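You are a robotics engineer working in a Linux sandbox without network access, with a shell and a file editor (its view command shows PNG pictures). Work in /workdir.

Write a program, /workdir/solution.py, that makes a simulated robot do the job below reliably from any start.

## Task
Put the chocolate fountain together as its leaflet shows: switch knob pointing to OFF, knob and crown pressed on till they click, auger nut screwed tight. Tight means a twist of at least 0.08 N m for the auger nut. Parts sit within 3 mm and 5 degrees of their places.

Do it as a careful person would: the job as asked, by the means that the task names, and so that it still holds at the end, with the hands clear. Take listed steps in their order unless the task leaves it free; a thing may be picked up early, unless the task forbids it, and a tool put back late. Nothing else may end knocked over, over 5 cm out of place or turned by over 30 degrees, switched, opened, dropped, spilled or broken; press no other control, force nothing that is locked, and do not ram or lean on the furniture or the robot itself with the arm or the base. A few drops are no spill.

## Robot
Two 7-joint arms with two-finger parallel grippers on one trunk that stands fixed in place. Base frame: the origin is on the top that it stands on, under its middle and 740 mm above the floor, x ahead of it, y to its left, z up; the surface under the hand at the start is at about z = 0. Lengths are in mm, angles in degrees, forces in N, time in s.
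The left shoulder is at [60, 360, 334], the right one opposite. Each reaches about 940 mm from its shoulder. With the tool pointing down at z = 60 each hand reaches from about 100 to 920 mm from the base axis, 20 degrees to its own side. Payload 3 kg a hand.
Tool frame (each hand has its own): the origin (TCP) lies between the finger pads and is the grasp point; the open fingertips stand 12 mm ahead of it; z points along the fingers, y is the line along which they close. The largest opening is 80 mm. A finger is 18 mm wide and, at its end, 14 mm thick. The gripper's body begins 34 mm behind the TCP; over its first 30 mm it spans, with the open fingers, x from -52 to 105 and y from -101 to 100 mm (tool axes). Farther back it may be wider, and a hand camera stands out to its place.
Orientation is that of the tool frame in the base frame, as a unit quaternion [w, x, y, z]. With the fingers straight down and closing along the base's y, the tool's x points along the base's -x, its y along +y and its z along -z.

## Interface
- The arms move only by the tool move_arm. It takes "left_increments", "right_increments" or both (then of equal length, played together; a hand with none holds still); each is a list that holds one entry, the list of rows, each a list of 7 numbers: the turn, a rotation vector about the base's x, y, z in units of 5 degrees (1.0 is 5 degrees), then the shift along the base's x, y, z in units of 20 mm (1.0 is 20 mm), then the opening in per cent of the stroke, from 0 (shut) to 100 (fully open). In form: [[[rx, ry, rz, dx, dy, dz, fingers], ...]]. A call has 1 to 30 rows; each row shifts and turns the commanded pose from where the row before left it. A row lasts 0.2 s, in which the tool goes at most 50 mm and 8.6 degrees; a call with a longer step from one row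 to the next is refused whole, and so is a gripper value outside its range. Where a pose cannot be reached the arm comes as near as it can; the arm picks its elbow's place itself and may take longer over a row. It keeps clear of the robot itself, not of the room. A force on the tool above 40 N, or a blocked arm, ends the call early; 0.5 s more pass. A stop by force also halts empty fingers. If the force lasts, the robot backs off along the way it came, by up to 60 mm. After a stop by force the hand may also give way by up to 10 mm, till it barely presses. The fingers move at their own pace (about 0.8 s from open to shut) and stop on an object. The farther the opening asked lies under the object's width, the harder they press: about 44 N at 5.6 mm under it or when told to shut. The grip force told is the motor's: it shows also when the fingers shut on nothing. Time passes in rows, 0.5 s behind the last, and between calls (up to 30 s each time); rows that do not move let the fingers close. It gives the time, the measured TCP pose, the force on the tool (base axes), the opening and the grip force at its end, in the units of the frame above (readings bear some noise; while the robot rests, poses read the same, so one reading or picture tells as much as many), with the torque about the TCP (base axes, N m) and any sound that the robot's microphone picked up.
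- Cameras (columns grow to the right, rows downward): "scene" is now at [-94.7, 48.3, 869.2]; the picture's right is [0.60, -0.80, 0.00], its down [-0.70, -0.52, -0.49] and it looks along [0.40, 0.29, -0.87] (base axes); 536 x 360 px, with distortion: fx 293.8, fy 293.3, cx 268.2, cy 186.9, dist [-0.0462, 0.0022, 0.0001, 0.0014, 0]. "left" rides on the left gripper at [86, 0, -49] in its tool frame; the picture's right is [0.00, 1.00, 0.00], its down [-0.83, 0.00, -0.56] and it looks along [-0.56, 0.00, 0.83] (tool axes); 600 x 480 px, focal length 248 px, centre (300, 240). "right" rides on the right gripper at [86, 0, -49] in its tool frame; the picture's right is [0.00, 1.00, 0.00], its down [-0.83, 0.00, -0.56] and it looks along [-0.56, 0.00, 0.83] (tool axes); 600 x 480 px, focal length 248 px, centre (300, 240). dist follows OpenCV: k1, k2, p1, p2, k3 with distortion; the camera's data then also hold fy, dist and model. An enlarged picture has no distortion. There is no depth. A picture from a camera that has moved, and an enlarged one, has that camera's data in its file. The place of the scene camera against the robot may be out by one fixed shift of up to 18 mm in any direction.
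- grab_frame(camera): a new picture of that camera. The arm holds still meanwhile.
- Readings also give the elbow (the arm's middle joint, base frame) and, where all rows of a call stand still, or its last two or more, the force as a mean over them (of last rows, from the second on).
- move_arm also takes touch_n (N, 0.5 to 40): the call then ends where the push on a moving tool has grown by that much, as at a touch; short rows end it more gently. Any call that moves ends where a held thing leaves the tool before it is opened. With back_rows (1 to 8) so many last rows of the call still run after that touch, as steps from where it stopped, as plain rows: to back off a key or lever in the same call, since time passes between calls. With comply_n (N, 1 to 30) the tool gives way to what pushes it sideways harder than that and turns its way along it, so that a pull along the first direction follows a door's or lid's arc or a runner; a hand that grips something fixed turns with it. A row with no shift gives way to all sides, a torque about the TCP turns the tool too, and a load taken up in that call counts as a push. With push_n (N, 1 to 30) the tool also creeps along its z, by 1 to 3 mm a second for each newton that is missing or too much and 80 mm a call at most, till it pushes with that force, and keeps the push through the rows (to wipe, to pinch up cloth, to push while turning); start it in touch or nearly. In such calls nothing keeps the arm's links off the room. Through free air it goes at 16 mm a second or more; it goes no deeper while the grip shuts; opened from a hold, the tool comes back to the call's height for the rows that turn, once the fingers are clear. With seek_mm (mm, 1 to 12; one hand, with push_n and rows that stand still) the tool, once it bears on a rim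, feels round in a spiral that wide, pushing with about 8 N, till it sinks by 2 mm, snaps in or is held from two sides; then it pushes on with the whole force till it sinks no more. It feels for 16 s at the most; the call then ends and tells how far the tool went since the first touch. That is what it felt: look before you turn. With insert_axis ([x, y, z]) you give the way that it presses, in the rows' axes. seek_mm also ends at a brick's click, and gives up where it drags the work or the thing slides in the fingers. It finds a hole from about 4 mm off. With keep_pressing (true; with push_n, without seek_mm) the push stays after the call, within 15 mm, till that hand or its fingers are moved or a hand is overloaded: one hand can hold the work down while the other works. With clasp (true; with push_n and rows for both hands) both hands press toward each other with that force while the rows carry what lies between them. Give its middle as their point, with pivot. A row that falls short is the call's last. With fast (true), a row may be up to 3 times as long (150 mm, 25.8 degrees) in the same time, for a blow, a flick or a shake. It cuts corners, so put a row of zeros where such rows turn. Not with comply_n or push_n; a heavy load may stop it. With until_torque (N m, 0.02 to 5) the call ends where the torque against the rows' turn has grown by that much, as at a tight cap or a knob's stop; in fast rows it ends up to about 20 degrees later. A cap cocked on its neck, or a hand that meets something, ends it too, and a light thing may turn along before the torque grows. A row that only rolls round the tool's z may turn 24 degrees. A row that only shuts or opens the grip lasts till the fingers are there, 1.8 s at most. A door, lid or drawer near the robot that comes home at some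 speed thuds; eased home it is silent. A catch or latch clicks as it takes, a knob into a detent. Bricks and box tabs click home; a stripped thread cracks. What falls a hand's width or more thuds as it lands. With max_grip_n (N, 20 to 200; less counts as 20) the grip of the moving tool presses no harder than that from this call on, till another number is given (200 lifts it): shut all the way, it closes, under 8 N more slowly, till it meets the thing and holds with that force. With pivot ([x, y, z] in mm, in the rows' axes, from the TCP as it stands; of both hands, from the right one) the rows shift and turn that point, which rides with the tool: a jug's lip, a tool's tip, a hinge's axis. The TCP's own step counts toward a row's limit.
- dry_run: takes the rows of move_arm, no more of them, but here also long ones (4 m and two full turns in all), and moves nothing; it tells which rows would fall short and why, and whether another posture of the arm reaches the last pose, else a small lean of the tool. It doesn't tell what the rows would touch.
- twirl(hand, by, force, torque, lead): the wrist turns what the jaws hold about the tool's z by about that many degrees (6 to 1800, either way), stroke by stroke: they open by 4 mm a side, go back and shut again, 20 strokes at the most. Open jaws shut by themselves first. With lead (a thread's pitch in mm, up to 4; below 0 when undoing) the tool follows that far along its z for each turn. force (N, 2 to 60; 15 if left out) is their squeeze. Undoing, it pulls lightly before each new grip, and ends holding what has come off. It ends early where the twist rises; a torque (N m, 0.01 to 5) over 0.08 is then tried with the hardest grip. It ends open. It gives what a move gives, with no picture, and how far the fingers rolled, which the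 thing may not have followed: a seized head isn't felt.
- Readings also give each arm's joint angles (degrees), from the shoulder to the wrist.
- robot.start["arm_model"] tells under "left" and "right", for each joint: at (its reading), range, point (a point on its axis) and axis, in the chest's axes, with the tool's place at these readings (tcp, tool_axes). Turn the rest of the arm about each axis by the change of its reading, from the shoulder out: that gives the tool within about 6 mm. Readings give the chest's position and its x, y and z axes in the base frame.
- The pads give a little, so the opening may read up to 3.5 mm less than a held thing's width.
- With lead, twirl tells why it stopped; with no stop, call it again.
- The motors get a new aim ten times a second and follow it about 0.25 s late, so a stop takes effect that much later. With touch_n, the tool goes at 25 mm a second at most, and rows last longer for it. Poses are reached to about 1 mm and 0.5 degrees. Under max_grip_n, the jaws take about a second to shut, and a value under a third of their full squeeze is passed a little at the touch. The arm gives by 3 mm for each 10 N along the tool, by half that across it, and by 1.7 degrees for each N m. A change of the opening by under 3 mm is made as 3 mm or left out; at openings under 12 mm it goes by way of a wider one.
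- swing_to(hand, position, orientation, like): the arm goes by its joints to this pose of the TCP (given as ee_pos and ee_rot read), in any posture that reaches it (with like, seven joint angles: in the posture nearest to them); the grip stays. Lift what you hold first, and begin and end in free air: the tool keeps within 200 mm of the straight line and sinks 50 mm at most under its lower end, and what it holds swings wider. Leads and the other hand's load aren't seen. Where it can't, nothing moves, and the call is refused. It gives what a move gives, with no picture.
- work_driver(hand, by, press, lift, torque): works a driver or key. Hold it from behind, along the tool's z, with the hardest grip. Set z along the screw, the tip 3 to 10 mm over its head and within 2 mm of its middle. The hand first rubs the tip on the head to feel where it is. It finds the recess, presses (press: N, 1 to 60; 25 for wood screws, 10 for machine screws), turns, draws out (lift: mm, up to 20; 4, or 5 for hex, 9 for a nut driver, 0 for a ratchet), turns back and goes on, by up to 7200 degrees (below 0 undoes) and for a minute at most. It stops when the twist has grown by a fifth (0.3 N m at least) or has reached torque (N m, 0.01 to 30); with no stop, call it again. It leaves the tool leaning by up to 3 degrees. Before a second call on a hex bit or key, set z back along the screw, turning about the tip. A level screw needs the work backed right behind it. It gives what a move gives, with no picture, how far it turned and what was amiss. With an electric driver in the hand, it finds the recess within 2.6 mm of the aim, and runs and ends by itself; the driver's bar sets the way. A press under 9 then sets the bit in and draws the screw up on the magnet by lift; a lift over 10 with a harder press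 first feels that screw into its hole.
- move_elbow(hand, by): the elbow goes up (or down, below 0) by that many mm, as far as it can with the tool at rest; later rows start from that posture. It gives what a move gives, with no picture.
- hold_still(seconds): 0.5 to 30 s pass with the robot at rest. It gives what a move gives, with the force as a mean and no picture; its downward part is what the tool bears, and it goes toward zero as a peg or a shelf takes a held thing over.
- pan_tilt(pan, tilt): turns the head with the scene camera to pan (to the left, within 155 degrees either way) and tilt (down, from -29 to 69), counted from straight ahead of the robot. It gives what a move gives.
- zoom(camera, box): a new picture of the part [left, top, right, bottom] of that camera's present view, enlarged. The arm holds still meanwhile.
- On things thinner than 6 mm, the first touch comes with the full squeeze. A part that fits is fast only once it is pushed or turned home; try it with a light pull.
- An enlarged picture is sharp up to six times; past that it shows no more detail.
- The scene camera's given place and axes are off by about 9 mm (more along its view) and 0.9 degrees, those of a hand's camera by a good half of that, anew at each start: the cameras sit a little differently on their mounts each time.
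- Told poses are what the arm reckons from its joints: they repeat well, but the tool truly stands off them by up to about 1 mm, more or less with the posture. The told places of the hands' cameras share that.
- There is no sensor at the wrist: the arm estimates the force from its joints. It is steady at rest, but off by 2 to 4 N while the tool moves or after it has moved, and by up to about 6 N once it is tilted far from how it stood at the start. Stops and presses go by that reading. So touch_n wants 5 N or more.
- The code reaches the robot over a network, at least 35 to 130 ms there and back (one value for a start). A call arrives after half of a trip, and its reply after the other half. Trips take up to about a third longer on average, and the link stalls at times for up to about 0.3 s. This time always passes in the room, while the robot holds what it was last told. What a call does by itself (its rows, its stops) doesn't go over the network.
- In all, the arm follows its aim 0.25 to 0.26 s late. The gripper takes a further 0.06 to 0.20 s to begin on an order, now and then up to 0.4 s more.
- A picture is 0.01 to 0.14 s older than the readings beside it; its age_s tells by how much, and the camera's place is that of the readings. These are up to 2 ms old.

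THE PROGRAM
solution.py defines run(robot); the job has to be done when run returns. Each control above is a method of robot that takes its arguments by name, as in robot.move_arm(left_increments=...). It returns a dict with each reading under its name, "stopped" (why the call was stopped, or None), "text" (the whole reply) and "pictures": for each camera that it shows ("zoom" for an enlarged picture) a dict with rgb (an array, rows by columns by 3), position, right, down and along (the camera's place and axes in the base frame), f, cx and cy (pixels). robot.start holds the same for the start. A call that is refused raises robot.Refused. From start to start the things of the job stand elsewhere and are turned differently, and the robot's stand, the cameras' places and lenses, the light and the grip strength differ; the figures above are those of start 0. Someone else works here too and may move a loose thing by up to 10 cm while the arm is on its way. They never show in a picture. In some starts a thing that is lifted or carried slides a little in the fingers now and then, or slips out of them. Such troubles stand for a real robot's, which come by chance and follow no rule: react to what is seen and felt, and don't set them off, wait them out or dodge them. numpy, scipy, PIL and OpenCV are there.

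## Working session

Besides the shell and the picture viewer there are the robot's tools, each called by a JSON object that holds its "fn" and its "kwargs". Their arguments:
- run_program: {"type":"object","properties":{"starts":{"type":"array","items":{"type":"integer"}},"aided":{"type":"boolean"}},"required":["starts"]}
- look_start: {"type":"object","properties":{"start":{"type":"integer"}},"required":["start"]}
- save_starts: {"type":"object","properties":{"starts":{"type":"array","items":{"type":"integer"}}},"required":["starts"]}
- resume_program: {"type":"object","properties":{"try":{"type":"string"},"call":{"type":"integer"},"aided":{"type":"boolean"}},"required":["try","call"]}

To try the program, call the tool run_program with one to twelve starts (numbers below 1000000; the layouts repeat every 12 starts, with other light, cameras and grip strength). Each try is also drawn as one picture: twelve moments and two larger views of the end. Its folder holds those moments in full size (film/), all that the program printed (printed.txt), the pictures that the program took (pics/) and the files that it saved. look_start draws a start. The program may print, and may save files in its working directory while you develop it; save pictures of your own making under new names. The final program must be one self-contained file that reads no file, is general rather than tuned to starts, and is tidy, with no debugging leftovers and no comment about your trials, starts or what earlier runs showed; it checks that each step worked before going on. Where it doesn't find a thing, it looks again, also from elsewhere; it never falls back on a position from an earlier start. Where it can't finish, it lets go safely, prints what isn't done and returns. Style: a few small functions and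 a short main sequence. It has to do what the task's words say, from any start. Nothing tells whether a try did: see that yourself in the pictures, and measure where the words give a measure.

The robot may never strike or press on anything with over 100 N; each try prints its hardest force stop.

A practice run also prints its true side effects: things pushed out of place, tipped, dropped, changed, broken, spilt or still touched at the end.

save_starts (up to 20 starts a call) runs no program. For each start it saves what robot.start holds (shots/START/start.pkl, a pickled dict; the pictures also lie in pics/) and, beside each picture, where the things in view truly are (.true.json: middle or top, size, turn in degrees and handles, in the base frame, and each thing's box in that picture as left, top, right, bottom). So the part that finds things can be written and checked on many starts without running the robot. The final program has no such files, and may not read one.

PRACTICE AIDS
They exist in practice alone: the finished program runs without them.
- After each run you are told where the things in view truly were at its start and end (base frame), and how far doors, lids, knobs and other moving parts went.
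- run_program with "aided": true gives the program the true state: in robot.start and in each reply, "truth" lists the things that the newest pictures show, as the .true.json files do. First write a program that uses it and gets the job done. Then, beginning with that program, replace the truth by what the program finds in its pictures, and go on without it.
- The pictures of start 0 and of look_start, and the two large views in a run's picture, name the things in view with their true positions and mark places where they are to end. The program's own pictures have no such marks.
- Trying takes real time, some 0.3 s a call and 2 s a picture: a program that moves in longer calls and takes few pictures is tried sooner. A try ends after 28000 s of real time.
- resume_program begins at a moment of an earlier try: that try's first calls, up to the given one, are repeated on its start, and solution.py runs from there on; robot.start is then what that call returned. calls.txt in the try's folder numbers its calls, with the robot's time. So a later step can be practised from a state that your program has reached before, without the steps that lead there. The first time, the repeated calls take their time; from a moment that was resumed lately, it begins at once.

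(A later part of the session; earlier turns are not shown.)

{"fn": "run_program", "kwargs": {"starts": [68,69,70,71,72,73,74,75,76,77,78,79]}}

```text
start 68: the program ran to its end; ended at 1300 s after 517 calls; force stops 0; side effects: none; picture: runs/042_start68/film.png
truly, at the start (base frame, mm): fountain base middle [316.0, 471.0, 40.0], turned -91.0 degrees; steel basin middle [385.0, 690.0, 22.0], turned -65.0 degrees; auger middle [181.0, 654.0, 79.0], turned -81.0 degrees; tower middle [202.0, 754.0, 65.0], turned -71.0 degrees; large tier middle [404.0, 312.0, 13.0], turned -94.0 degrees; medium tier middle [250.0, 327.0, 13.0], turned -90.0 degrees; small tier middle [310.0, 195.0, 12.0], turned -90.0 degrees; switch knob middle [126.0, 226.0, 9.0], turned -22.0 degrees; crown middle [392.0, 152.0, 9.0], turned -55.0 degrees; auger nut middle [205.0, 581.0, 12.0], turned -103.0 degrees; pump leaflet middle [589.0, 140.0, 133.0], turned -90.0 degrees; drying stand middle [181.0, 654.0, 12.0], turned -101.0 degrees; thumb nut middle [309.0, -76.0, 123.0], turned -90.0 degrees; thumb nut middle [265.0, 1.0, 123.0], turned -90.0 degrees; prize wheel leaflet middle [675.0, -187.0, 133.0], turned 0.0 degrees; clamp ring middle [265.0, -39.0, 116.0], turned -90.0 degrees
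truly, at the end (base frame, mm): fountain base middle [343.0, 481.0, 40.0], turned -88.0 degrees; steel basin middle [371.0, 482.0, 74.0], turned -88.0 degrees; auger middle [347.0, 668.0, 67.0], turned -89.0 degrees; tower middle [202.0, 754.0, 65.0], turned -71.0 degrees; large tier middle [404.0, 312.0, 13.0], turned -94.0 degrees; medium tier middle [250.0, 327.0, 13.0], turned -90.0 degrees; small tier middle [310.0, 195.0, 12.0], turned -90.0 degrees; switch knob middle [269.0, 478.0, 35.0], turned -88.0 degrees; crown middle [392.0, 152.0, 9.0], turned -55.0 degrees; auger nut middle [205.0, 581.0, 12.0], turned -103.0 degrees; thumb nut middle [309.0, -76.0, 123.0], turned -90.0 degrees; drying stand middle [181.0, 654.0, 12.0], turned -101.0 degrees; thumb nut middle [221.0, -76.0, 123.0], turned -90.0 degrees; clamp ring middle [265.0, -39.0, 116.0], turned -90.0 degrees; pump housing middle [265.0, -67.0, 97.0], turned -90.0 degrees; lock cap middle [265.0, -50.0, 94.0], turned -90.0 degrees
Trouble: the auger does not go on.
Trouble: the hand cannot get at the auger.
Trouble: the auger is not where it was expected.
Trouble: the auger is not where it was expected.
Trouble: the hand cannot get at the auger.
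Trouble: the auger is not where it was expected.
Not done: auger, tower, large tier, medium tier, small tier, crown, auger nut
t 1300.4 calls 517

start 69: the program ran to its end; ended at 1337 s after 613 calls; force stops 0; side effects: none; picture: runs/042_start69/film.png
truly, at the start (base frame, mm): fountain base middle [352.0, 480.0, 40.0], turned -91.0 degrees; steel basin middle [386.0, 692.0, 22.0], turned -68.0 degrees; auger middle [215.0, 649.0, 79.0], turned -76.0 degrees; tower middle [202.0, 794.0, 65.0], turned -52.0 degrees; large tier middle [400.0, 312.0, 13.0], turned -94.0 degrees; medium tier middle [232.0, 315.0, 13.0], turned -77.0 degrees; small tier middle [310.0, 195.0, 12.0], turned -90.0 degrees; switch knob middle [215.0, 218.0, 9.0], turned -48.0 degrees; crown middle [439.0, 192.0, 9.0], turned -95.0 degrees; auger nut middle [154.0, 492.0, 12.0], turned -67.0 degrees; pump leaflet middle [589.0, 140.0, 133.0], turned -90.0 degrees; thumb nut middle [309.0, -76.0, 123.0], turned -90.0 degrees; thumb nut middle [265.0, 1.0, 123.0], turned -90.0 degrees; clamp ring middle [265.0, -39.0, 116.0], turned -90.0 degrees; feeder leaflet middle [791.0, 320.0, 133.0], turned 90.0 degrees; prize wheel leaflet middle [675.0, -187.0, 133.0], turned 0.0 degrees
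truly, at the end (base frame, mm): fountain base middle [352.0, 480.0, 40.0], turned -91.0 degrees; steel basin middle [379.0, 480.0, 74.0], turned -90.0 degrees; auger middle [379.0, 479.0, 133.0], turned -92.0 degrees; tower middle [375.0, 487.0, 120.0], turned 30.0 degrees; large tier middle [379.0, 480.0, 108.0], turned -127.0 degrees; medium tier middle [378.0, 480.0, 135.0], turned -9.0 degrees; small tier middle [379.0, 480.0, 159.0], turned -33.0 degrees; switch knob middle [277.0, 481.0, 35.0], turned -91.0 degrees; crown middle [379.0, 480.0, 185.0], turned -66.0 degrees; auger nut middle [379.0, 479.0, 203.0], turned -98.0 degrees; thumb nut middle [309.0, -76.0, 123.0], turned -90.0 degrees; drying stand middle [215.0, 649.0, 12.0], turned -96.0 degrees; thumb nut middle [221.0, -76.0, 123.0], turned -90.0 degrees; clamp ring middle [265.0, -39.0, 116.0], turned -90.0 degrees; pump housing middle [265.0, -67.0, 97.0], turned -90.0 degrees; lock cap middle [265.0, -50.0, 94.0], turned -90.0 degrees
Trouble: the tower is not where it was expected.
Trouble: the tower slipped out of the fingers.
Trouble: the tower slipped out of the fingers.
Trouble: the tower is not in the fingers as it was gripped.
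t 1336.5 calls 613

start 70: the program ran to its end; ended at 669 s after 357 calls; force stops 0; side effects: none; picture: runs/042_start70/film.png
truly, at the start (base frame, mm): fountain base middle [355.0, 476.0, 40.0], turned -85.0 degrees; steel basin middle [382.0, 703.0, 22.0], turned -72.0 degrees; auger middle [146.0, 596.0, 79.0], turned -46.0 degrees; tower middle [234.0, 812.0, 65.0], turned -17.0 degrees; large tier middle [400.0, 310.0, 13.0], turned -90.0 degrees; medium tier middle [234.0, 307.0, 13.0], turned -102.0 degrees; small tier middle [310.0, 195.0, 12.0], turned -90.0 degrees; switch knob middle [163.0, 190.0, 9.0], turned -35.0 degrees; crown middle [440.0, 188.0, 9.0], turned -73.0 degrees; auger nut middle [221.0, 619.0, 12.0], turned -89.0 degrees; pump leaflet middle [589.0, 140.0, 133.0], turned -90.0 degrees; thumb nut middle [265.0, 1.0, 123.0], turned -90.0 degrees; thumb nut middle [309.0, -76.0, 123.0], turned -90.0 degrees; clamp ring middle [265.0, -39.0, 116.0], turned -90.0 degrees; pump housing middle [265.0, -67.0, 97.0], turned -90.0 degrees; thumb nut middle [221.0, -76.0, 123.0], turned -90.0 degrees
truly, at the end (base frame, mm): fountain base middle [355.0, 476.0, 40.0], turned -85.0 degrees; steel basin middle [382.0, 479.0, 74.0], turned -84.0 degrees; auger middle [383.0, 479.0, 133.0], turned -89.0 degrees; tower middle [390.0, 480.0, 120.0], turned -84.0 degrees; large tier middle [382.0, 479.0, 108.0], turned -89.0 degrees; medium tier middle [382.0, 479.0, 135.0], turned -66.0 degrees; small tier middle [382.0, 480.0, 159.0], turned -56.0 degrees; switch knob middle [281.0, 470.0, 35.0], turned -85.0 degrees; crown middle [382.0, 479.0, 185.0], turned -35.0 degrees; auger nut middle [383.0, 479.0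, 203.0], turned -121.0 degrees; thumb nut middle [309.0, -76.0, 123.0], turned -90.0 degrees; thumb nut middle [221.0, -76.0, 123.0], turned -90.0 degrees; clamp ring middle [265.0, -39.0, 116.0], turned -90.0 degrees; pump housing middle [265.0, -67.0, 97.0], turned -90.0 degrees; drying stand middle [146.0, 596.0, 12.0], turned -66.0 degrees; lock cap middle [265.0, -50.0, 94.0], turned -90.0 degrees
t 669.1 calls 357

start 71: the program ran to its end; ended at 683 s after 371 calls; force stops 0; side effects: none; picture: runs/042_start71/film.png
truly, at the start (base frame, mm): fountain base middle [355.0, 481.0, 40.0], turned -89.0 degrees; steel basin middle [385.0, 690.0, 22.0], turned -65.0 degrees; auger middle [147.0, 621.0, 79.0], turned -42.0 degrees; tower middle [222.0, 766.0, 65.0], turned -42.0 degrees; large tier middle [390.0, 316.0, 13.0], turned -85.0 degrees; medium tier middle [221.0, 333.0, 13.0], turned -98.0 degrees; small tier middle [310.0, 195.0, 12.0], turned -90.0 degrees; switch knob middle [231.0, 196.0, 9.0], turned 4.0 degrees; crown middle [403.0, 138.0, 9.0], turned -91.0 degrees; auger nut middle [174.0, 524.0, 12.0], turned -102.0 degrees; thumb nut middle [309.0, -76.0, 123.0], turned -90.0 degrees; pump leaflet middle [589.0, 140.0, 133.0], turned -90.0 degrees; thumb nut middle [265.0, 1.0, 123.0], turned -90.0 degrees; clamp ring middle [265.0, -39.0, 116.0], turned -90.0 degrees; pump housing middle [265.0, -67.0, 97.0], turned -90.0 degrees; thumb nut middle [221.0, -76.0, 123.0], turned -90.0 degrees
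truly, at the end (base frame, mm): fountain base middle [355.0, 481.0, 40.0], turned -89.0 degrees; steel basin middle [383.0, 482.0, 74.0], turned -89.0 degrees; auger middle [383.0, 482.0, 133.0], turned -89.0 degrees; tower middle [390.0, 482.0, 120.0], turned -89.0 degrees; large tier middle [383.0, 482.0, 108.0], turned -122.0 degrees; medium tier middle [382.0, 482.0, 135.0], turned -123.0 degrees; small tier middle [382.0, 482.0, 159.0], turned -30.0 degrees; switch knob middle [281.0, 479.0, 35.0], turned -89.0 degrees; crown middle [382.0, 482.0, 185.0], turned -34.0 degrees; auger nut middle [383.0, 482.0, 203.0], turned 132.0 degrees; thumb nut middle [309.0, -76.0, 123.0], turned -90.0 degrees; thumb nut middle [221.0, -76.0, 123.0], turned -90.0 degrees; clamp ring middle [265.0, -39.0, 116.0], turned -90.0 degrees; drying stand middle [147.0, 621.0, 12.0], turned -62.0 degrees; pump housing middle [265.0, -67.0, 97.0], turned -90.0 degrees; lock cap middle [265.0, -50.0, 94.0], turned -90.0 degrees
t 683.0 calls 371

start 72: the program ran to its end; ended at 931 s after 452 calls; force stops 0; side effects: none; picture: runs/042_start72/film.png
truly, at the start (base frame, mm): fountain base middle [334.0, 467.0, 40.0], turned -92.0 degrees; steel basin middle [385.0, 690.0, 22.0], turned -65.0 degrees; auger middle [199.0, 650.0, 79.0], turned -86.0 degrees; tower middle [236.0, 808.0, 65.0], turned -31.0 degrees; large tier middle [400.0, 310.0, 13.0], turned -90.0 degrees; medium tier middle [217.0, 311.0, 13.0], turned -100.0 degrees; small tier middle [310.0, 195.0, 12.0], turned -90.0 degrees; switch knob middle [110.0, 253.0, 9.0], turned -20.0 degrees; crown middle [402.0, 175.0, 9.0], turned -70.0 degrees; auger nut middle [175.0, 554.0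, 12.0], turned -99.0 degrees; pump leaflet middle [589.0, 140.0, 133.0], turned -90.0 degrees; drying stand middle [199.0, 650.0, 12.0], turned -106.0 degrees; thumb nut middle [309.0, -76.0, 123.0], turned -90.0 degrees; thumb nut middle [265.0, 1.0, 123.0], turned -90.0 degrees; prize wheel leaflet middle [675.0, -186.0, 133.0], turned 0.0 degrees; clamp ring middle [265.0, -39.0, 116.0], turned -90.0 degrees
truly, at the end (base frame, mm): fountain base middle [334.0, 466.0, 40.0], turned -92.0 degrees; steel basin middle [362.0, 466.0, 74.0], turned 29.0 degrees; auger middle [362.0, 466.0, 133.0], turned 179.0 degrees; tower middle [467.0, 547.0, 19.0], turned -171.0 degrees; large tier middle [400.0, 310.0, 13.0], turned -90.0 degrees; medium tier middle [217.0, 311.0, 13.0], turned -100.0 degrees; small tier middle [310.0, 195.0, 12.0], turned -90.0 degrees; switch knob middle [260.0, 469.0, 35.0], turned -92.0 degrees; crown middle [402.0, 175.0, 9.0], turned -70.0 degrees; auger nut middle [175.0, 554.0, 12.0], turned -99.0 degrees; thumb nut middle [309.0, -76.0, 123.0], turned -90.0 degrees; drying stand middle [199.0, 650.0, 12.0], turned -106.0 degrees; thumb nut middle [221.0, -76.0, 123.0], turned -90.0 degrees; clamp ring middle [265.0, -39.0, 116.0], turned -90.0 degrees; pump housing middle [265.0, -67.0, 97.0], turned -90.0 degrees; lock cap middle [265.0, -50.0, 94.0], turned -90.0 degrees
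Trouble: the switch knob slipped out of the fingers.
Trouble: the basin slipped out of the fingers.
Trouble: the tower slipped out of the fingers.
Trouble: the hand cannot get at the tower.
Trouble: the hand cannot get at the tower.
Trouble: the hand cannot get at the tower.
Trouble: the hand cannot get at the tower.
Trouble: the hand cannot get at the tower.
Not done: tower, large tier, medium tier, small tier, crown, auger nut
t 930.9 calls 452

start 73: the program ran to its end; ended at 310 s after 201 calls; force stops 0; side effects: none; picture: runs/042_start73/film.png
truly, at the start (base frame, mm): fountain base middle [345.0, 480.0, 40.0], turned -94.0 degrees; steel basin middle [385.0, 690.0, 22.0], turned -65.0 degrees; auger middle [223.0, 688.0, 79.0], turned -52.0 degrees; tower middle [121.0, 655.0, 65.0], turned -57.0 degrees; large tier middle [400.0, 310.0, 13.0], turned -90.0 degrees; medium tier middle [269.0, 330.0, 13.0], turned -95.0 degrees; small tier middle [310.0, 195.0, 12.0], turned -90.0 degrees; switch knob middle [170.0, 248.0, 9.0], turned 8.0 degrees; crown middle [416.0, 200.0, 9.0], turned -81.0 degrees; auger nut middle [185.0, 471.0, 12.0], turned -77.0 degrees; pump leaflet middle [589.0, 140.0, 133.0], turned -90.0 degrees; thumb nut middle [309.0, -76.0, 123.0], turned -90.0 degrees; thumb nut middle [265.0, 1.0, 123.0], turned -90.0 degrees; prize wheel leaflet middle [675.0, -187.0, 133.0], turned 0.0 degrees; drying stand middle [223.0, 688.0, 12.0], turned -72.0 degrees; clamp ring middle [265.0, -39.0, 116.0], turned -90.0 degrees
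truly, at the end (base frame, mm): fountain base middle [345.0, 480.0, 40.0], turned -94.0 degrees; steel basin middle [385.0, 690.0, 22.0], turned -65.0 degrees; auger middle [223.0, 688.0, 79.0], turned -52.0 degrees; tower middle [121.0, 655.0, 65.0], turned -57.0 degrees; large tier middle [400.0, 310.0, 13.0], turned -90.0 degrees; medium tier middle [269.0, 330.0, 13.0], turned -95.0 degrees; small tier middle [310.0, 195.0, 12.0], turned -90.0 degrees; switch knob middle [270.0, 485.0, 35.0], turned -106.0 degrees; crown middle [416.0, 200.0, 9.0], turned -81.0 degrees; auger nut middle [185.0, 471.0, 12.0], turned -77.0 degrees; thumb nut middle [309.0, -76.0, 123.0], turned -90.0 degrees; drying stand middle [223.0, 688.0, 12.0], turned -72.0 degrees; thumb nut middle [221.0, -76.0, 123.0], turned -90.0 degrees; clamp ring middle [265.0, -39.0, 116.0], turned -90.0 degrees; pump housing middle [265.0, -67.0, 97.0], turned -90.0 degrees; lock cap middle [265.0, -50.0, 94.0], turned -90.0 degrees
Trouble: the switch knob does not sit right.
Trouble: the switch knob does not sit right.
Trouble: the switch knob does not sit right.
Trouble: the switch knob does not sit right.
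Trouble: the switch knob does not sit right.
Trouble: the switch knob does not sit right.
Not done: switch knob, basin, auger, tower, large tier, medium tier, small tier, crown, auger nut
t 309.5 calls 201

start 74: the program ran to its end; ended at 690 s after 382 calls; force stops 0; side effects: none; picture: runs/042_start74/film.png
truly, at the start (base frame, mm): fountain base middle [357.0, 466.0, 40.0], turned -89.0 degrees; steel basin middle [385.0, 690.0, 22.0], turned -65.0 degrees; auger middle [219.0, 636.0, 79.0], turned -93.0 degrees; tower middle [367.0, 831.0, 65.0], turned -39.0 degrees; large tier middle [400.0, 310.0, 13.0], turned -90.0 degrees; medium tier middle [208.0, 315.0, 13.0], turned -103.0 degrees; small tier middle [310.0, 195.0, 12.0], turned -90.0 degrees; switch knob middle [208.0, 216.0, 9.0], turned -46.0 degrees; crown middle [449.0, 161.0, 9.0], turned -75.0 degrees; auger nut middle [172.0, 499.0, 12.0], turned -71.0 degrees; pump leaflet middle [589.0, 140.0, 133.0], turned -90.0 degrees; thumb nut middle [309.0, -76.0, 123.0], turned -90.0 degrees; thumb nut middle [265.0, 1.0, 123.0], turned -90.0 degrees; clamp ring middle [265.0, -39.0, 116.0], turned -90.0 degrees; pump housing middle [265.0, -67.0, 97.0], turned -90.0 degrees; prize wheel leaflet middle [675.0, -186.0, 133.0], turned 0.0 degrees
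truly, at the end (base frame, mm): fountain base middle [357.0, 466.0, 40.0], turned -89.0 degrees; steel basin middle [385.0, 467.0, 74.0], turned 151.0 degrees; auger middle [384.0, 467.0, 133.0], turned -94.0 degrees; tower middle [393.0, 467.0, 120.0], turned -89.0 degrees; large tier middle [384.0, 468.0, 108.0], turned -89.0 degrees; medium tier middle [385.0, 467.0, 135.0], turned -99.0 degrees; small tier middle [384.0, 467.0, 159.0], turned -32.0 degrees; switch knob middle [282.0, 466.0, 35.0], turned -90.0 degrees; crown middle [385.0, 467.0, 185.0], turned -68.0 degrees; auger nut middle [384.0, 467.0, 203.0], turned -109.0 degrees; thumb nut middle [309.0, -76.0, 123.0], turned -90.0 degrees; drying stand middle [219.0, 636.0, 12.0], turned -113.0 degrees; thumb nut middle [221.0, -76.0, 123.0], turned -90.0 degrees; clamp ring middle [265.0, -39.0, 116.0], turned -90.0 degrees; pump housing middle [265.0, -67.0, 97.0], turned -90.0 degrees; lock cap middle [265.0, -50.0, 94.0], turned -90.0 degrees
t 689.5 calls 382

start 75: the program ran to its end; ended at 737 s after 399 calls; force stops 0; side effects: none; picture: runs/042_start75/film.png
truly, at the start (base frame, mm): fountain base middle [357.0, 477.0, 40.0], turned -96.0 degrees; steel basin middle [385.0, 690.0, 22.0], turned -65.0 degrees; auger middle [174.0, 642.0, 79.0], turned -59.0 degrees; tower middle [133.0, 739.0, 65.0], turned -3.0 degrees; large tier middle [400.0, 310.0, 13.0], turned -90.0 degrees; medium tier middle [215.0, 317.0, 13.0], turned -82.0 degrees; small tier middle [310.0, 195.0, 12.0], turned -90.0 degrees; switch knob middle [100.0, 240.0, 9.0], turned 0.0 degrees; crown middle [439.0, 185.0, 9.0], turned -76.0 degrees; auger nut middle [189.0, 508.0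, 12.0], turned -119.0 degrees; pump leaflet middle [589.0, 140.0, 133.0], turned -90.0 degrees; drying stand middle [174.0, 642.0, 12.0], turned -79.0 degrees; thumb nut middle [309.0, -76.0, 123.0], turned -90.0 degrees; thumb nut middle [265.0, 1.0, 123.0], turned -90.0 degrees; prize wheel leaflet middle [675.0, -186.0, 133.0], turned 0.0 degrees; clamp ring middle [265.0, -39.0, 116.0], turned -90.0 degrees
truly, at the end (base frame, mm): fountain base middle [357.0, 477.0, 40.0], turned -96.0 degrees; steel basin middle [384.0, 474.0, 74.0], turned -96.0 degrees; auger middle [385.0, 474.0, 133.0], turned -99.0 degrees; tower middle [392.0, 474.0, 120.0], turned -96.0 degrees; large tier middle [384.0, 474.0, 108.0], turned -95.0 degrees; medium tier middle [384.0, 475.0, 135.0], turned -30.0 degrees; small tier middle [384.0, 476.0, 159.0], turned -33.0 degrees; switch knob middle [283.0, 485.0, 35.0], turned -96.0 degrees; crown middle [384.0, 475.0, 185.0], turned -47.0 degrees; auger nut middle [385.0, 474.0, 203.0], turned -159.0 degrees; thumb nut middle [309.0, -76.0, 123.0], turned -90.0 degrees; drying stand middle [174.0, 642.0, 12.0], turned -79.0 degrees; thumb nut middle [221.0, -76.0, 123.0], turned -90.0 degrees; clamp ring middle [265.0, -39.0, 116.0], turned -90.0 degrees; pump housing middle [265.0, -67.0, 97.0], turned -90.0 degrees; lock cap middle [265.0, -50.0, 94.0], turned -90.0 degrees
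Trouble: the large tier slipped out of the fingers.
t 736.7 calls 399

start 76: the program ran to its end; ended at 853 s after 473 calls; force stops 0; side effects: none; picture: runs/042_start76/film.png
truly, at the start (base frame, mm): fountain base middle [350.0, 479.0, 40.0], turned -96.0 degrees; steel basin middle [385.0, 690.0, 22.0], turned -65.0 degrees; auger middle [233.0, 641.0, 79.0], turned -64.0 degrees; tower middle [139.0, 680.0, 65.0], turned -16.0 degrees; large tier middle [400.0, 310.0, 13.0], turned -90.0 degrees; medium tier middle [263.0, 315.0, 13.0], turned -80.0 degrees; small tier middle [310.0, 195.0, 12.0], turned -90.0 degrees; switch knob middle [168.0, 284.0, 9.0], turned -39.0 degrees; crown middle [446.0, 157.0, 9.0], turned -67.0 degrees; auger nut middle [194.0, 561.0, 12.0], turned -106.0 degrees; thumb nut middle [309.0, -76.0, 123.0], turned -90.0 degrees; pump leaflet middle [589.0, 140.0, 133.0], turned -90.0 degrees; thumb nut middle [265.0, 1.0, 123.0], turned -90.0 degrees; clamp ring middle [265.0, -39.0, 116.0], turned -90.0 degrees; pump housing middle [265.0, -67.0, 97.0], turned -90.0 degrees; thumb nut middle [221.0, -76.0, 123.0], turned -90.0 degrees
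truly, at the end (base frame, mm): fountain base middle [351.0, 479.0, 40.0], turned -96.0 degrees; steel basin middle [378.0, 475.0, 74.0], turned -95.0 degrees; auger middle [378.0, 476.0, 133.0], turned -99.0 degrees; tower middle [385.0, 475.0, 120.0], turned -95.0 degrees; large tier middle [377.0, 475.0, 108.0], turned -94.0 degrees; medium tier middle [377.0, 475.0, 135.0], turned -22.0 degrees; small tier middle [377.0, 475.0, 159.0], turned -39.0 degrees; switch knob middle [276.0, 486.0, 35.0], turned -96.0 degrees; crown middle [377.0, 476.0, 185.0], turned -42.0 degrees; auger nut middle [378.0, 476.0, 203.0], turned -146.0 degrees; thumb nut middle [309.0, -76.0, 123.0], turned -90.0 degrees; drying stand middle [233.0, 641.0, 12.0], turned -84.0 degrees; thumb nut middle [221.0, -76.0, 123.0], turned -90.0 degrees; clamp ring middle [265.0, -39.0, 116.0], turned -90.0 degrees; pump housing middle [265.0, -67.0, 97.0], turned -90.0 degrees; lock cap middle [265.0, -50.0, 94.0], turned -90.0 degrees
Trouble: the basin slipped out of the fingers.
Trouble: the basin slipped out of the fingers.
Trouble: the basin is not where it was expected.
t 853.3 calls 473

start 77: the program ran to its end; ended at 735 s after 403 calls; force stops 0; side effects: none; picture: runs/042_start77/film.png
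truly, at the start (base frame, mm): fountain base middle [355.0, 470.0, 40.0], turned -87.0 degrees; steel basin middle [385.0, 690.0, 22.0], turned -65.0 degrees; auger middle [192.0, 628.0, 79.0], turned -78.0 degrees; tower middle [314.0, 837.0, 65.0], turned -58.0 degrees; large tier middle [400.0, 310.0, 13.0], turned -90.0 degrees; medium tier middle [258.0, 304.0, 13.0], turned -85.0 degrees; small tier middle [310.0, 195.0, 12.0], turned -90.0 degrees; switch knob middle [133.0, 256.0, 9.0], turned -13.0 degrees; crown middle [391.0, 209.0, 9.0], turned -82.0 degrees; auger nut middle [190.0, 501.0, 12.0], turned -107.0 degrees; pump leaflet middle [589.0, 140.0, 133.0], turned -90.0 degrees; drying stand middle [192.0, 628.0, 12.0], turned -98.0 degrees; thumb nut middle [309.0, -76.0, 123.0], turned -90.0 degrees; thumb nut middle [265.0, 1.0, 123.0], turned -90.0 degrees; clamp ring middle [265.0, -39.0, 116.0], turned -90.0 degrees; feeder leaflet middle [791.0, 320.0, 133.0], turned 90.0 degrees
truly, at the end (base frame, mm): fountain base middle [355.0, 470.0, 40.0], turned -87.0 degrees; steel basin middle [383.0, 472.0, 74.0], turned -86.0 degrees; auger middle [383.0, 471.0, 133.0], turned -177.0 degrees; tower middle [391.0, 472.0, 120.0], turned -86.0 degrees; large tier middle [382.0, 471.0, 108.0], turned -87.0 degrees; medium tier middle [383.0, 471.0, 135.0], turned -78.0 degrees; small tier middle [382.0, 471.0, 159.0], turned -54.0 degrees; switch knob middle [281.0, 466.0, 35.0], turned -87.0 degrees; crown middle [383.0, 471.0, 185.0], turned -70.0 degrees; auger nut middle [383.0, 471.0, 203.0], turned 140.0 degrees; thumb nut middle [309.0, -76.0, 123.0], turned -90.0 degrees; thumb nut middle [221.0, -76.0, 123.0], turned -90.0 degrees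; drying stand middle [192.0, 628.0, 12.0], turned -98.0 degrees; clamp ring middle [265.0, -39.0, 116.0], turned -90.0 degrees; pump housing middle [265.0, -67.0, 97.0], turned -90.0 degrees; lock cap middle [265.0, -50.0, 94.0], turned -90.0 degrees
Trouble: the switch knob slipped out of the fingers.
t 735.0 calls 403

start 78: the program ran to its end; ended at 735 s after 396 calls; force stops 0; side effects: none; picture: runs/042_start78/film.png
truly, at the start (base frame, mm): fountain base middle [354.0, 481.0, 40.0], turned -94.0 degrees; steel basin middle [385.0, 690.0, 22.0], turned -65.0 degrees; auger middle [217.0, 645.0, 79.0], turned -66.0 degrees; tower middle [156.0, 745.0, 65.0], turned -5.0 degrees; large tier middle [400.0, 310.0, 13.0], turned -90.0 degrees; medium tier middle [261.0, 298.0, 13.0], turned -89.0 degrees; small tier middle [310.0, 195.0, 12.0], turned -90.0 degrees; switch knob middle [140.0, 257.0, 9.0], turned -24.0 degrees; crown middle [408.0, 202.0, 9.0], turned -92.0 degrees; auger nut middle [171.0, 430.0, 12.0], turned -95.0 degrees; pump leaflet middle [589.0, 140.0, 133.0], turned -90.0 degrees; thumb nut middle [309.0, -76.0, 123.0], turned -90.0 degrees; prize wheel leaflet middle [675.0, -187.0, 133.0], turned 0.0 degrees; thumb nut middle [265.0, 1.0, 123.0], turned -90.0 degrees; clamp ring middle [265.0, -39.0, 116.0], turned -90.0 degrees; pump housing middle [265.0, -67.0, 97.0], turned -90.0 degrees
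truly, at the end (base frame, mm): fountain base middle [354.0, 481.0, 40.0], turned -94.0 degrees; steel basin middle [381.0, 479.0, 74.0], turned -94.0 degrees; auger middle [381.0, 480.0, 133.0], turned -92.0 degrees; tower middle [389.0, 479.0, 120.0], turned -94.0 degrees; large tier middle [380.0, 479.0, 108.0], turned -99.0 degrees; medium tier middle [381.0, 480.0, 135.0], turned -63.0 degrees; small tier middle [381.0, 479.0, 159.0], turned -34.0 degrees; switch knob middle [279.0, 486.0, 35.0], turned -94.0 degrees; crown middle [381.0, 480.0, 185.0], turned -70.0 degrees; auger nut middle [381.0, 480.0, 203.0], turned -102.0 degrees; thumb nut middle [309.0, -76.0, 123.0], turned -90.0 degrees; drying stand middle [217.0, 645.0, 12.0], turned -86.0 degrees; thumb nut middle [221.0, -76.0, 123.0], turned -90.0 degrees; clamp ring middle [265.0, -39.0, 116.0], turned -90.0 degrees; pump housing middle [265.0, -67.0, 97.0], turned -90.0 degrees; lock cap middle [265.0, -50.0, 94.0], turned -90.0 degrees
Trouble: the hand cannot get at the auger nut.
t 734.8 calls 396

start 79: the program ran to its end; ended at 683 s after 372 calls; force stops 0; side effects: none; picture: runs/042_start79/film.png
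truly, at the start (base frame, mm): fountain base middle [337.0, 490.0, 40.0], turned -90.0 degrees; steel basin middle [385.0, 690.0, 22.0], turned -65.0 degrees; auger middle [220.0, 659.0, 79.0], turned -71.0 degrees; tower middle [116.0, 635.0, 65.0], turned -36.0 degrees; large tier middle [386.0, 336.0, 13.0], turned -92.0 degrees; medium tier middle [195.0, 337.0, 13.0], turned -87.0 degrees; small tier middle [301.0, 214.0, 12.0], turned -96.0 degrees; switch knob middle [135.0, 210.0, 9.0], turned -33.0 degrees; crown middle [418.0, 232.0, 9.0], turned -108.0 degrees; auger nut middle [198.0, 523.0, 12.0], turned -85.0 degrees; pump leaflet middle [589.0, 140.0, 133.0], turned -90.0 degrees; thumb nut middle [309.0, -76.0, 123.0], turned -90.0 degrees; thumb nut middle [265.0, 1.0, 123.0], turned -90.0 degrees; drying stand middle [220.0, 659.0, 12.0], turned -91.0 degrees; clamp ring middle [265.0, -39.0, 116.0], turned -90.0 degrees; pump housing middle [265.0, -67.0, 97.0], turned -90.0 degrees
truly, at the end (base frame, mm): fountain base middle [337.0, 490.0, 40.0], turned -90.0 degrees; steel basin middle [364.0, 490.0, 74.0], turned -90.0 degrees; auger middle [365.0, 490.0, 133.0], turned -89.0 degrees; tower middle [372.0, 490.0, 120.0], turned -90.0 degrees; large tier middle [364.0, 490.0, 108.0], turned -33.0 degrees; medium tier middle [364.0, 489.0, 135.0], turned -55.0 degrees; small tier middle [364.0, 490.0, 159.0], turned -35.0 degrees; switch knob middle [263.0, 490.0, 35.0], turned -90.0 degrees; crown middle [364.0, 490.0, 185.0], turned -82.0 degrees; auger nut middle [365.0, 490.0, 203.0], turned -174.0 degrees; thumb nut middle [309.0, -76.0, 123.0], turned -90.0 degrees; drying stand middle [220.0, 659.0, 12.0], turned -91.0 degrees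; thumb nut middle [221.0, -76.0, 123.0], turned -90.0 degrees; clamp ring middle [265.0, -39.0, 116.0], turned -90.0 degrees; pump housing middle [265.0, -67.0, 97.0], turned -90.0 degrees; lock cap middle [265.0, -50.0, 94.0], turned -90.0 degrees
t 682.8 calls 372
```

```bash
cd /workdir; cat dev/log.sh; echo; sed -n '/checkpoint basin_done/,$p' runs/042_start68/log.txt | cut -c1-230 | head -90
```

```text
#!/bin/bash
# compact view of a run's prints
d=$(ls -d /workdir/runs/$1* | head -1)
cat $d/log.txt $d/printed.txt 2>/dev/null | grep -v "^left\|^right\|^chest\|^head" | grep -v "${2:-reach \[\|=== check}" | cut -c1-200

=== checkpoint basin_done after call 142 t=208.9
   survey: {'base': [370, 481], 'auger': [179, 653]} missing []
[155] t=228.6 reach [179. 654. 184.] lean 8 q [-55. -22. -14. 164.  -6.  45.  11.] plan-q [-13.   0.  14.   0.   8.  -0.  -6.] err 0.3/0.1 (2.9s)
[156] t=228.6 fit#60 auger at [180.19 652.97  12.06] yaw -80.8 tilt 0.0 moved [ 1.57 -0.28  0.06] [  0.     0.   -80.84] share 0.80 (1.1s)
[158] t=230.6 reach [181. 653. 184.] lean 8 q [-55. -22. -15. 164.  -7.  45.   7.] plan-q [-13.   1.  15.  -0.   8.  -0.  -6.] err 0.3/0.2 (1.6s)
[159] t=230.6 fit#61 auger at [180.21 653.07  12.14] yaw -80.9 tilt 0.0 moved [0.02 0.09 0.14] [ 0.    0.   -0.02] share 0.80 (0.5s)
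=== checkpoint auger_held after call 163 t=237.6
[164] t=237.6 fit#62 auger HELD at [179.26 653.33  61.84] yaw -82.2 tilt 0.3 moved [ 0.43 -0.19  0.21] [ 0.13 -0.05 -1.28] share 0.80 (0.6s)
[166] t=240.9 reach [380. 503. 240.] lean 8 q [-33. -24.   7. 156.   9.  54.  31.] plan-q [ 9.  0. -9.  0. -4. -0.  3.] err 0.5/0.1 (3.1s)
[167] t=240.9 fit#63 basin at [369.47 481.63  51.44] yaw -57.8 tilt 0.0 moved [-0.29  0.12 -0.56] [ 0.    0.   -0.01] share 0.98 (0.8s)
[169] t=242.8 fit#64 auger HELD at [368.91 483.04  92.04] yaw -87.5 tilt 0.3 moved [-0.04 -0.14 -0.13] [-0.13  0.08  0.16] share 0.81 (1.0s)
[171] t=246.2 move_arm stopped=stopped in row 5 (left hand): TOUCH z=[369.6, 481.9, 201.3] F=[0.1, 1.6, 0.7] gap=9.1 {}
Trouble: the auger does not go on.
[175] t=252.6 reach [347. 666. 164.] lean 8 q [-41.  -1.  -6. 146.   3.  43.  11.] plan-q [-6. -0.  6.  0. -0. -0.  0.] err 0.4/0.2 (4.3s)
[177] t=256.8 move_arm stopped=stopped in row 10 (left hand): TOUCH z=[348.2, 666.7, 121.8] F=[0.1, 0.6, -1.1] gap=9.1 {}
[196] t=287.6 any_way_up auger from [178.39 653.99  79.  ] middle [202.74 669.19  68.22] axis [0.58 0.19 0.79] tilt 38 share 0.27 (23s)
[204] t=320.6 any_way_up auger from [356. 694.  12.] middle [382.69 673.89  45.1 ] axis [-0.95  0.16 -0.26] tilt 105 share 0.26 (41s)
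[212] t=351.8 any_way_up auger from [244.  50.  12.] middle [226.95  45.2   20.75] axis [-0.35  0.89 -0.29] tilt 107 share 0.34 (20s)
[219] t=377.4 any_way_up auger from [176. 662.  12.] middle [178.64 656.5   29.59] axis [ 0.06 -0.99  0.13] tilt 83 share 0.30 (26s)
[227] t=408.2 any_way_up auger from [332. 626. 116.] middle [357.45 639.45 119.65] axis [ 0.23 -0.53  0.82] tilt 35 share 0.33 (24s)
[235] t=440.1 any_way_up auger from [280. 474.  12.] middle [311.84 477.66  21.29] axis [-0.99  0.06  0.08] tilt 85 share 0.81 (14s)
   survey: {'base': [370, 481], 'auger': [378, 474]} missing []
Trouble: the hand cannot get at the auger.
[258] t=487.1 any_way_up auger from [178.31 653.18  79.  ] middle [207.02 673.29  84.11] axis [0.53 0.1  0.84] tilt 33 share 0.28 (30s)
[266] t=521.2 any_way_up auger from [356. 694.  12.] middle [353.5  665.28  52.63] axis [-0.6   0.63  0.49] tilt 60 share 0.35 (16s)
[274] t=553.6 any_way_up auger from [332. 626. 116.] middle [327.   629.68 134.83] axis [-0.23 -0.64  0.73] tilt 43 share 0.36 (14s)
[281] t=580.6 any_way_up auger from [180. 658.  20.] middle [185.42 660.33  20.08] axis [-0.05 -0.96  0.28] tilt 74 share 0.23 (15s)
[289] t=610.9 any_way_up auger from [220.  62.  12.] middle [222.98  57.9   25.65] axis [-0.31  0.9  -0.31] tilt 108 share 0.36 (15s)
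[297] t=641.5 any_way_up auger from [232. 154. 108.] middle [228.61 162.7  140.08] axis [ 0.65 -0.08 -0.75] tilt 139 share 0.38 (20s)
   survey: {'base': [370, 481], 'auger': [178, 653]} missing []
[309] t=671.8 reach [179. 653. 184.] lean 8 q [-40. -24. -32. 164. -16.  46.  19.] plan-q [-28.   3.  32.   1.  17.  -2. -13.] err 0.3/0.1 (1.9s)
[310] t=671.8 fit#89 auger at [185.09 667.6   10.72] yaw 22.9 tilt 0.0 moved [ 6.79 14.13 -1.28] [ 0.    0.   22.93] share 0.21 (0.3s)
Trouble: the auger is not where it was expected.
[329] t=701.7 any_way_up auger from [178.71 653.14  79.  ] middle [201.36 674.44  91.43] axis [0.67 0.1  0.73] tilt 43 share 0.29 (16s)
[337] t=733.4 any_way_up auger from [356. 694.  12.] middle [381.51 663.5   43.95] axis [-0.94  0.16 -0.29] tilt 107 share 0.37 (11s)
[345] t=761.2 any_way_up auger from [176. 662.  12.] middle [189.86 651.04  18.01] axis [-0.09  1.    0.02] tilt 89 share 0.34 (12s)
[353] t=790.5 any_way_up auger from [332. 626. 116.] middle [360.99 641.54 111.87] axis [ 0.18 -0.55  0.82] tilt 35 share 0.35 (17s)
[361] t=821.2 any_way_up auger from [236.  50.  12.] middle [240.    16.22  29.79] axis [-0.3  -0.87 -0.4 ] tilt 114 share 0.29 (13s)
[369] t=850.4 any_way_up auger from [240. 142. 100.] middle [248.86 153.99 153.2 ] axis [ 0.42 -0.05 -0.9 ] tilt 155 share 0.37 (16s)
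   survey: {'base': [370, 481], 'auger': [179, 653]} missing []
[381] t=882.3 reach [179. 652. 184.] lean 8 q [-32. -27. -41. 164. -22.  48.  24.] plan-q [-36.   6.  41.   1.  24.  -3. -18.] err 0.6/0.2 (1.7s)
[382] t=882.3 fit#106 auger at [187.13 655.    11.39] yaw 25.6 tilt 0.0 moved [ 8.46  1.89 -0.61] [ 0.    0.   25.55] share 0.17 (0.6s)
Trouble: the auger is not where it was expected.
[401] t=913.0 any_way_up auger from [178.6  653.15  79.  ] middle [206.16 661.72  79.5 ] axis [0.59 0.29 0.75] tilt 41 share 0.31 (14s)
[409] t=946.0 any_way_up auger from [356. 694.  12.] middle [361.16 651.82  38.19] axis [-0.61  0.65  0.45] tilt 63 share 0.43 (10s)
[417] t=973.6 any_way_up auger from [176. 666.  12.] middle [181.44 655.03  30.88] axis [ 0.06 -1.   -0.04] tilt 92 share 0.29 (11s)
[425] t=1003.4 any_way_up auger from [336. 626. 116.] middle [359.14 643.75 135.29] axis [ 0.17 -0.43  0.89] tilt 28 share 0.37 (14s)
[433] t=1036.2 any_way_up auger from [236.  50.  12.] middle [221.45  36.17  22.33] axis [-0.25  0.93 -0.26] tilt 105 share 0.41 (13s)
[440] t=1063.6 any_way_up auger from [276. 478.  12.] middle [309.65 474.59  23.65] axis [-1.   -0.01  0.02] tilt 89 share 0.71 (11s)
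   survey: {'base': [370, 481], 'auger': [377, 475]} missing []
Trouble: the hand cannot get at the auger.
[463] t=1110.6 any_way_up auger from [178.48 653.32  79.  ] middle [201.35 677.    89.73] axis [0.6  0.07 0.8 ] tilt 37 share 0.36 (14s)
[471] t=1144.2 any_way_up auger from [356. 694.  12.] middle [348.74 663.63  50.89] axis [-0.54  0.65  0.54] tilt 58 share 0.36 (12s)
[479] t=1175.1 any_way_up auger from [248.  50.  28.] middle [279.57  31.77  54.  ] axis [-0.29 -0.63  0.72] tilt 44 share 0.40 (13s)
[486] t=1203.4 any_way_up auger from [176. 654.  12.] middle [189.24 651.82  24.71] axis [-0.03 -0.99  0.12] tilt 83 share 0.31 (12s)
[494] t=1234.1 any_way_up auger from [332. 626. 116.] middle [360.33 638.73 129.87] axis [ 0.32 -0.58  0.75] tilt 41 share 0.35 (10s)
[502] t=1263.2 any_way_up auger from [256. 150. 116.] middle [277.54 146.82  77.83] axis [-0.28 -0.79  0.54] tilt 57 share 0.35 (14s)
   survey: {'base': [370, 481], 'auger': [178, 654]} missing []
[514] t=1296.9 reach [179. 654. 184.] lean 8 q [-23. -31. -51. 163. -30.  50.  29.] plan-q [-46.  10.  51.   1.  32.  -6. -24.] err 0.5/0.1 (2.0s)
[515] t=1296.9 fit#131 auger at [181.76 659.42  10.24] yaw 76.2 tilt 0.0 moved [ 3.69  5.82 -1.76] [ 0.    0.   76.24] share 0.23 (0.8s)
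Trouble: the auger is not where it was expected.
Not done: auger, tower, large tier, medium tier, small tier, crown, auger nut
t 1300.4 calls 517
```

```bash
cd /workdir; cat runs/042_start73/log.txt | cut -c1-230 | head -60
```

```text
   survey: {'base': [375, 479]} missing []
[15] t=19.8 fit#10 base at [373.49 474.31  -2.4 ] yaw 176.1 tilt 0.0 moved [-1.63 -4.45 -2.4 ] [ 0.    0.   -0.27] share 0.95 (0.3s)
[19] t=29.7 fit#11 base at [369.51 482.33  -2.46] yaw 177.3 tilt 0.0 moved [-3.98  8.02 -0.05] [0.   0.   1.16] share 0.93 (1.0s)
[22] t=33.1 fit#12 base at [370.04 481.99  -2.94] yaw 177.1 tilt 0.0 moved [ 0.53 -0.34 -0.49] [ 0.    0.   -0.19] share 0.94 (1.7s)
[26] t=43.1 fit#13 base at [373.   473.79  -2.59] yaw 176.3 tilt 0.0 moved [ 2.96 -8.2   0.35] [ 0.    0.   -0.81] share 0.97 (0.9s)
   survey: {'base': [372, 478], 'switch knob': [169, 247]} missing []
[40] t=64.5 reach [172. 245.  57.] lean 48 q [ -8.  14.  47. 165. -13.  55.  12.] plan-q [ 54.  -5. -48.   0.  15.  -1. -12.] err 0.4/0.2 (3.2s)
[41] t=64.5 fit#24 switch knob at [169.11 248.37   1.03] yaw -82.2 tilt 0.0 moved [0.22 1.   1.03] [0.   0.   3.18] share 0.92 (0.2s)
[43] t=67.8 reach [172. 246.  56.] lean 48 q [ -7.  14.  47. 164. -15.  56.  12.] plan-q [ 53.  -5. -47.   0.  15.  -1. -12.] err 0.5/0.2 (2.1s)
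[44] t=67.8 fit#25 switch knob at [169.28 248.41   0.46] yaw -82.2 tilt 0.0 moved [0.17 0.04 0.46] [ 0.    0.   -0.07] share 0.93 (0.1s)
[50] t=82.3 reach [102. 779.  64.] lean 48 q [-65.  30.  -8. 124. -25.  70. -20.] plan-q [-12.  -0.  12.  -1.  -5.   2.   4.] err 0.6/0.2 (10.8s)
[52] t=86.3 move_arm stopped=stopped in row 10 (left hand): TOUCH z=[102.1, 779.6, 19.2] F=[0.1, -0.9, 0.6] gap=26.9 {}
[57] t=95.2 reach [ 98. 778.  56.] lean 31 q [-82.  18.  -9. 144.  65.  38.  31.] plan-q [-16.  -0.  16.   0.  -5.  -4.   2.] err 0.6/0.3 (4.3s)
[58] t=95.2 fit#26 switch knob at [ 99.93 779.59   0.31] yaw -0.0 tilt 0.0 moved [-0.07  1.59  0.31] [ 0.    0.   -0.01] share 0.94 (0.2s)
[60] t=97.1 reach [ 98. 780.  57.] lean 31 q [-82.  18.  -9. 144.  64.  38.  31.] plan-q [-16.  -0.  16.   1.  -4.  -4.   2.] err 0.1/0.2 (1.2s)
[61] t=97.1 fit#27 switch knob at [100.03 779.41   0.07] yaw 0.1 tilt 0.0 moved [ 0.1  -0.19  0.07] [0.   0.   0.13] share 0.94 (0.2s)
=== checkpoint switch_knob_held after call 65 t=103.3
[66] t=103.3 fit#28 switch knob HELD at [ 99.38 779.98  37.65] yaw 0.0 tilt 0.3 moved [0.43 0.05 0.73] [-0.07  0.11 -0.2 ] share 0.99 (0.2s)
[69] t=111.6 reach [293. 482.  93.] lean 31 q [-42.  -0.  20. 161. -16.  49. -11.] plan-q [ 15.   0. -15.  -0.   0.   0.  -0.] err 0.3/0.2 (8.0s)
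[70] t=111.6 fit#29 switch shaft at [269.67 484.32  25.95] yaw 176.7 tilt 0.0 moved [-0.01  0.37 -0.05] [0. 0. 0.] share 0.90 (0.1s)
[72] t=113.2 fit#30 switch knob HELD at [269.83 484.16  50.24] yaw 176.9 tilt 0.5 moved [-0.05 -0.01  0.25] [ 0.09 -0.31  0.08] share 0.99 (0.1s)
   fed switch knob [0.35 0.12 2.98] [ 1.  -0.2  0.5]
[78] t=120.0 move_arm stopped=None z=[271.9, 484.2, 45.9] F=[-1.9, -0.2, 13.2] gap=26.5 {'heard': 'snap'}
[82] t=123.3 fit#31 switch knob at [269.54 484.34  26.85] yaw 163.8 tilt 0.3 moved [-0.12  0.02  0.9 ] [  0.    -0.34 -12.65] share 0.98 (0.1s)
[86] t=128.9 fit#32 switch knob at [269.62 485.03  26.11] yaw 163.6 tilt 0.2 moved [-0.05  0.71  0.16] [-0.19  0.06 -0.12] share 0.97 (0.5s)
[91] t=139.5 fit#33 switch knob at [269.89 484.16  26.25] yaw 164.1 tilt 0.3 moved [ 0.22 -0.16  0.31] [-0.04 -0.29  0.43] share 0.97 (0.4s)
[95] t=145.5 fit#34 switch knob at [269.74 484.84  26.36] yaw 163.5 tilt 0.7 moved [0.07 0.51 0.41] [ 0.71  0.17 -0.58] share 0.95 (0.2s)
[99] t=151.3 fit#35 switch knob at [270.14 484.21  26.32] yaw 164.0 tilt 0.2 moved [ 0.48 -0.11  0.38] [-0.16 -0.1   0.49] share 0.97 (0.3s)
Trouble: the switch knob does not sit right.
[102] t=153.5 fit#36 switch knob at [270.02 484.24  26.2 ] yaw 163.9 tilt 0.4 moved [ 0.35 -0.08  0.25] [-0.35 -0.24 -0.06] share 0.97 (0.7s)
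[106] t=159.6 fit#37 switch knob at [269.61 484.97  26.07] yaw 163.7 tilt 0.2 moved [-0.06  0.64  0.12] [-0.18  0.07 -0.28] share 0.96 (0.1s)
[111] t=170.2 fit#38 switch knob at [269.92 483.98  26.26] yaw 164.1 tilt 0.3 moved [ 0.25 -0.35  0.31] [-0.08 -0.33  0.41] share 0.97 (0.1s)
[115] t=176.2 fit#39 switch knob at [269.92 484.62  26.51] yaw 163.8 tilt 0.7 moved [0.25 0.3  0.56] [ 0.61  0.31 -0.27] share 0.97 (0.2s)
[119] t=181.9 fit#40 switch knob at [270.08 484.36  26.45] yaw 164.0 tilt 0.2 moved [0.41 0.04 0.5 ] [-0.2  -0.08  0.2 ] share 0.97 (0.3s)
Trouble: the switch knob does not sit right.
[122] t=184.1 fit#41 switch knob at [269.82 484.24  26.1 ] yaw 163.9 tilt 0.4 moved [ 0.15 -0.08  0.15] [-0.35 -0.24 -0.08] share 0.96 (0.6s)
[126] t=190.1 fit#42 switch knob at [269.56 484.77  26.14] yaw 163.8 tilt 0.2 moved [-0.11  0.44  0.19] [-0.21  0.14 -0.14] share 0.97 (0.9s)
[131] t=200.8 fit#43 switch knob at [269.78 483.96  26.33] yaw 164.2 tilt 0.3 moved [ 0.12 -0.36  0.39] [-0.09 -0.26  0.38] share 0.97 (1.0s)
[135] t=207.0 fit#44 switch knob at [269.95 484.65  26.31] yaw 163.9 tilt 0.5 moved [0.28 0.32 0.37] [ 0.43  0.22 -0.23] share 0.96 (0.4s)
[139] t=212.6 fit#45 switch knob at [269.87 484.32  26.29] yaw 164.0 tilt 0.2 moved [ 0.2  -0.    0.35] [-0.18 -0.06  0.06] share 0.97 (0.4s)
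Trouble: the switch knob does not sit right.
[142] t=214.9 fit#46 switch knob at [269.8  484.44  26.33] yaw 163.9 tilt 0.4 moved [0.14 0.11 0.39] [-0.3  -0.28 -0.1 ] share 0.96 (0.8s)
[146] t=221.1 fit#47 switch knob at [269.64 485.08  26.02] yaw 163.7 tilt 0.2 moved [-0.03  0.76  0.07] [-0.19  0.08 -0.23] share 0.97 (0.2s)
[151] t=231.7 fit#48 switch knob at [269.88 484.17  26.27] yaw 164.1 tilt 0.3 moved [ 0.22 -0.16  0.33] [-0.03 -0.33  0.49] share 0.97 (0.2s)
[155] t=237.7 fit#49 switch knob at [270.   484.83  26.36] yaw 163.4 tilt 0.8 moved [0.33 0.51 0.41] [ 0.8   0.18 -0.7 ] share 0.96 (0.2s)
[159] t=243.3 fit#50 switch knob at [269.98 484.04  26.09] yaw 163.9 tilt 0.2 moved [ 0.31 -0.28  0.14] [-0.15 -0.08  0.45] share 0.97 (0.2s)
Trouble: the switch knob does not sit right.
[162] t=245.6 fit#51 switch knob at [270.03 483.98  26.38] yaw 163.9 tilt 0.5 moved [ 0.37 -0.34  0.43] [-0.3  -0.36 -0.05] share 0.96 (0.4s)
[166] t=251.7 fit#52 switch knob at [269.68 484.84  25.97] yaw 163.7 tilt 0.2 moved [0.01 0.52 0.02] [-0.15  0.11 -0.19] share 0.97 (0.3s)
[171] t=262.3 fit#53 switch knob at [269.97 484.06  26.62] yaw 164.2 tilt 0.4 moved [ 0.3  -0.26  0.67] [-0.01 -0.39  0.52] share 0.97 (0.6s)
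[175] t=268.4 fit#54 switch knob at [269.84 484.9   26.29] yaw 163.6 tilt 0.5 moved [0.18 0.57 0.34] [ 0.51  0.12 -0.54] share 0.97 (0.9s)
[179] t=274.1 fit#55 switch knob at [269.91 484.14  26.28] yaw 164.0 tilt 0.2 moved [ 0.25 -0.18  0.34] [-0.16 -0.06  0.3 ] share 0.97 (0.6s)
Trouble: the switch knob does not sit right.
[182] t=276.3 fit#56 switch knob at [270.09 484.1   26.31] yaw 163.9 tilt 0.5 moved [ 0.42 -0.22  0.36] [-0.33 -0.31 -0.08] share 0.96 (0.2s)
[186] t=282.3 fit#57 switch knob at [269.49 484.96  26.1 ] yaw 163.6 tilt 0.2 moved [-0.17  0.63  0.15] [-0.16  0.13 -0.32] share 0.95 (0.6s)
[191] t=292.9 fit#58 switch knob at [269.65 484.06  26.43] yaw 164.1 tilt 0.3 moved [-0.01 -0.26  0.48] [-0.05 -0.31  0.54] share 0.96 (0.7s)
[195] t=299.0 fit#59 switch knob at [269.81 484.73  26.27] yaw 163.7 tilt 0.8 moved [0.14 0.41 0.32] [ 0.72  0.22 -0.41] share 0.96 (0.3s)
[199] t=304.6 fit#60 switch knob at [269.94 483.96  26.33] yaw 164.0 tilt 0.2 moved [ 0.27 -0.36  0.38] [-0.18 -0.06  0.29] share 0.97 (0.5s)
Trouble: the switch knob does not sit right.
Not done: switch knob, basin, auger, tower, large tier, medium tier, small tier, crown, auger nut
```

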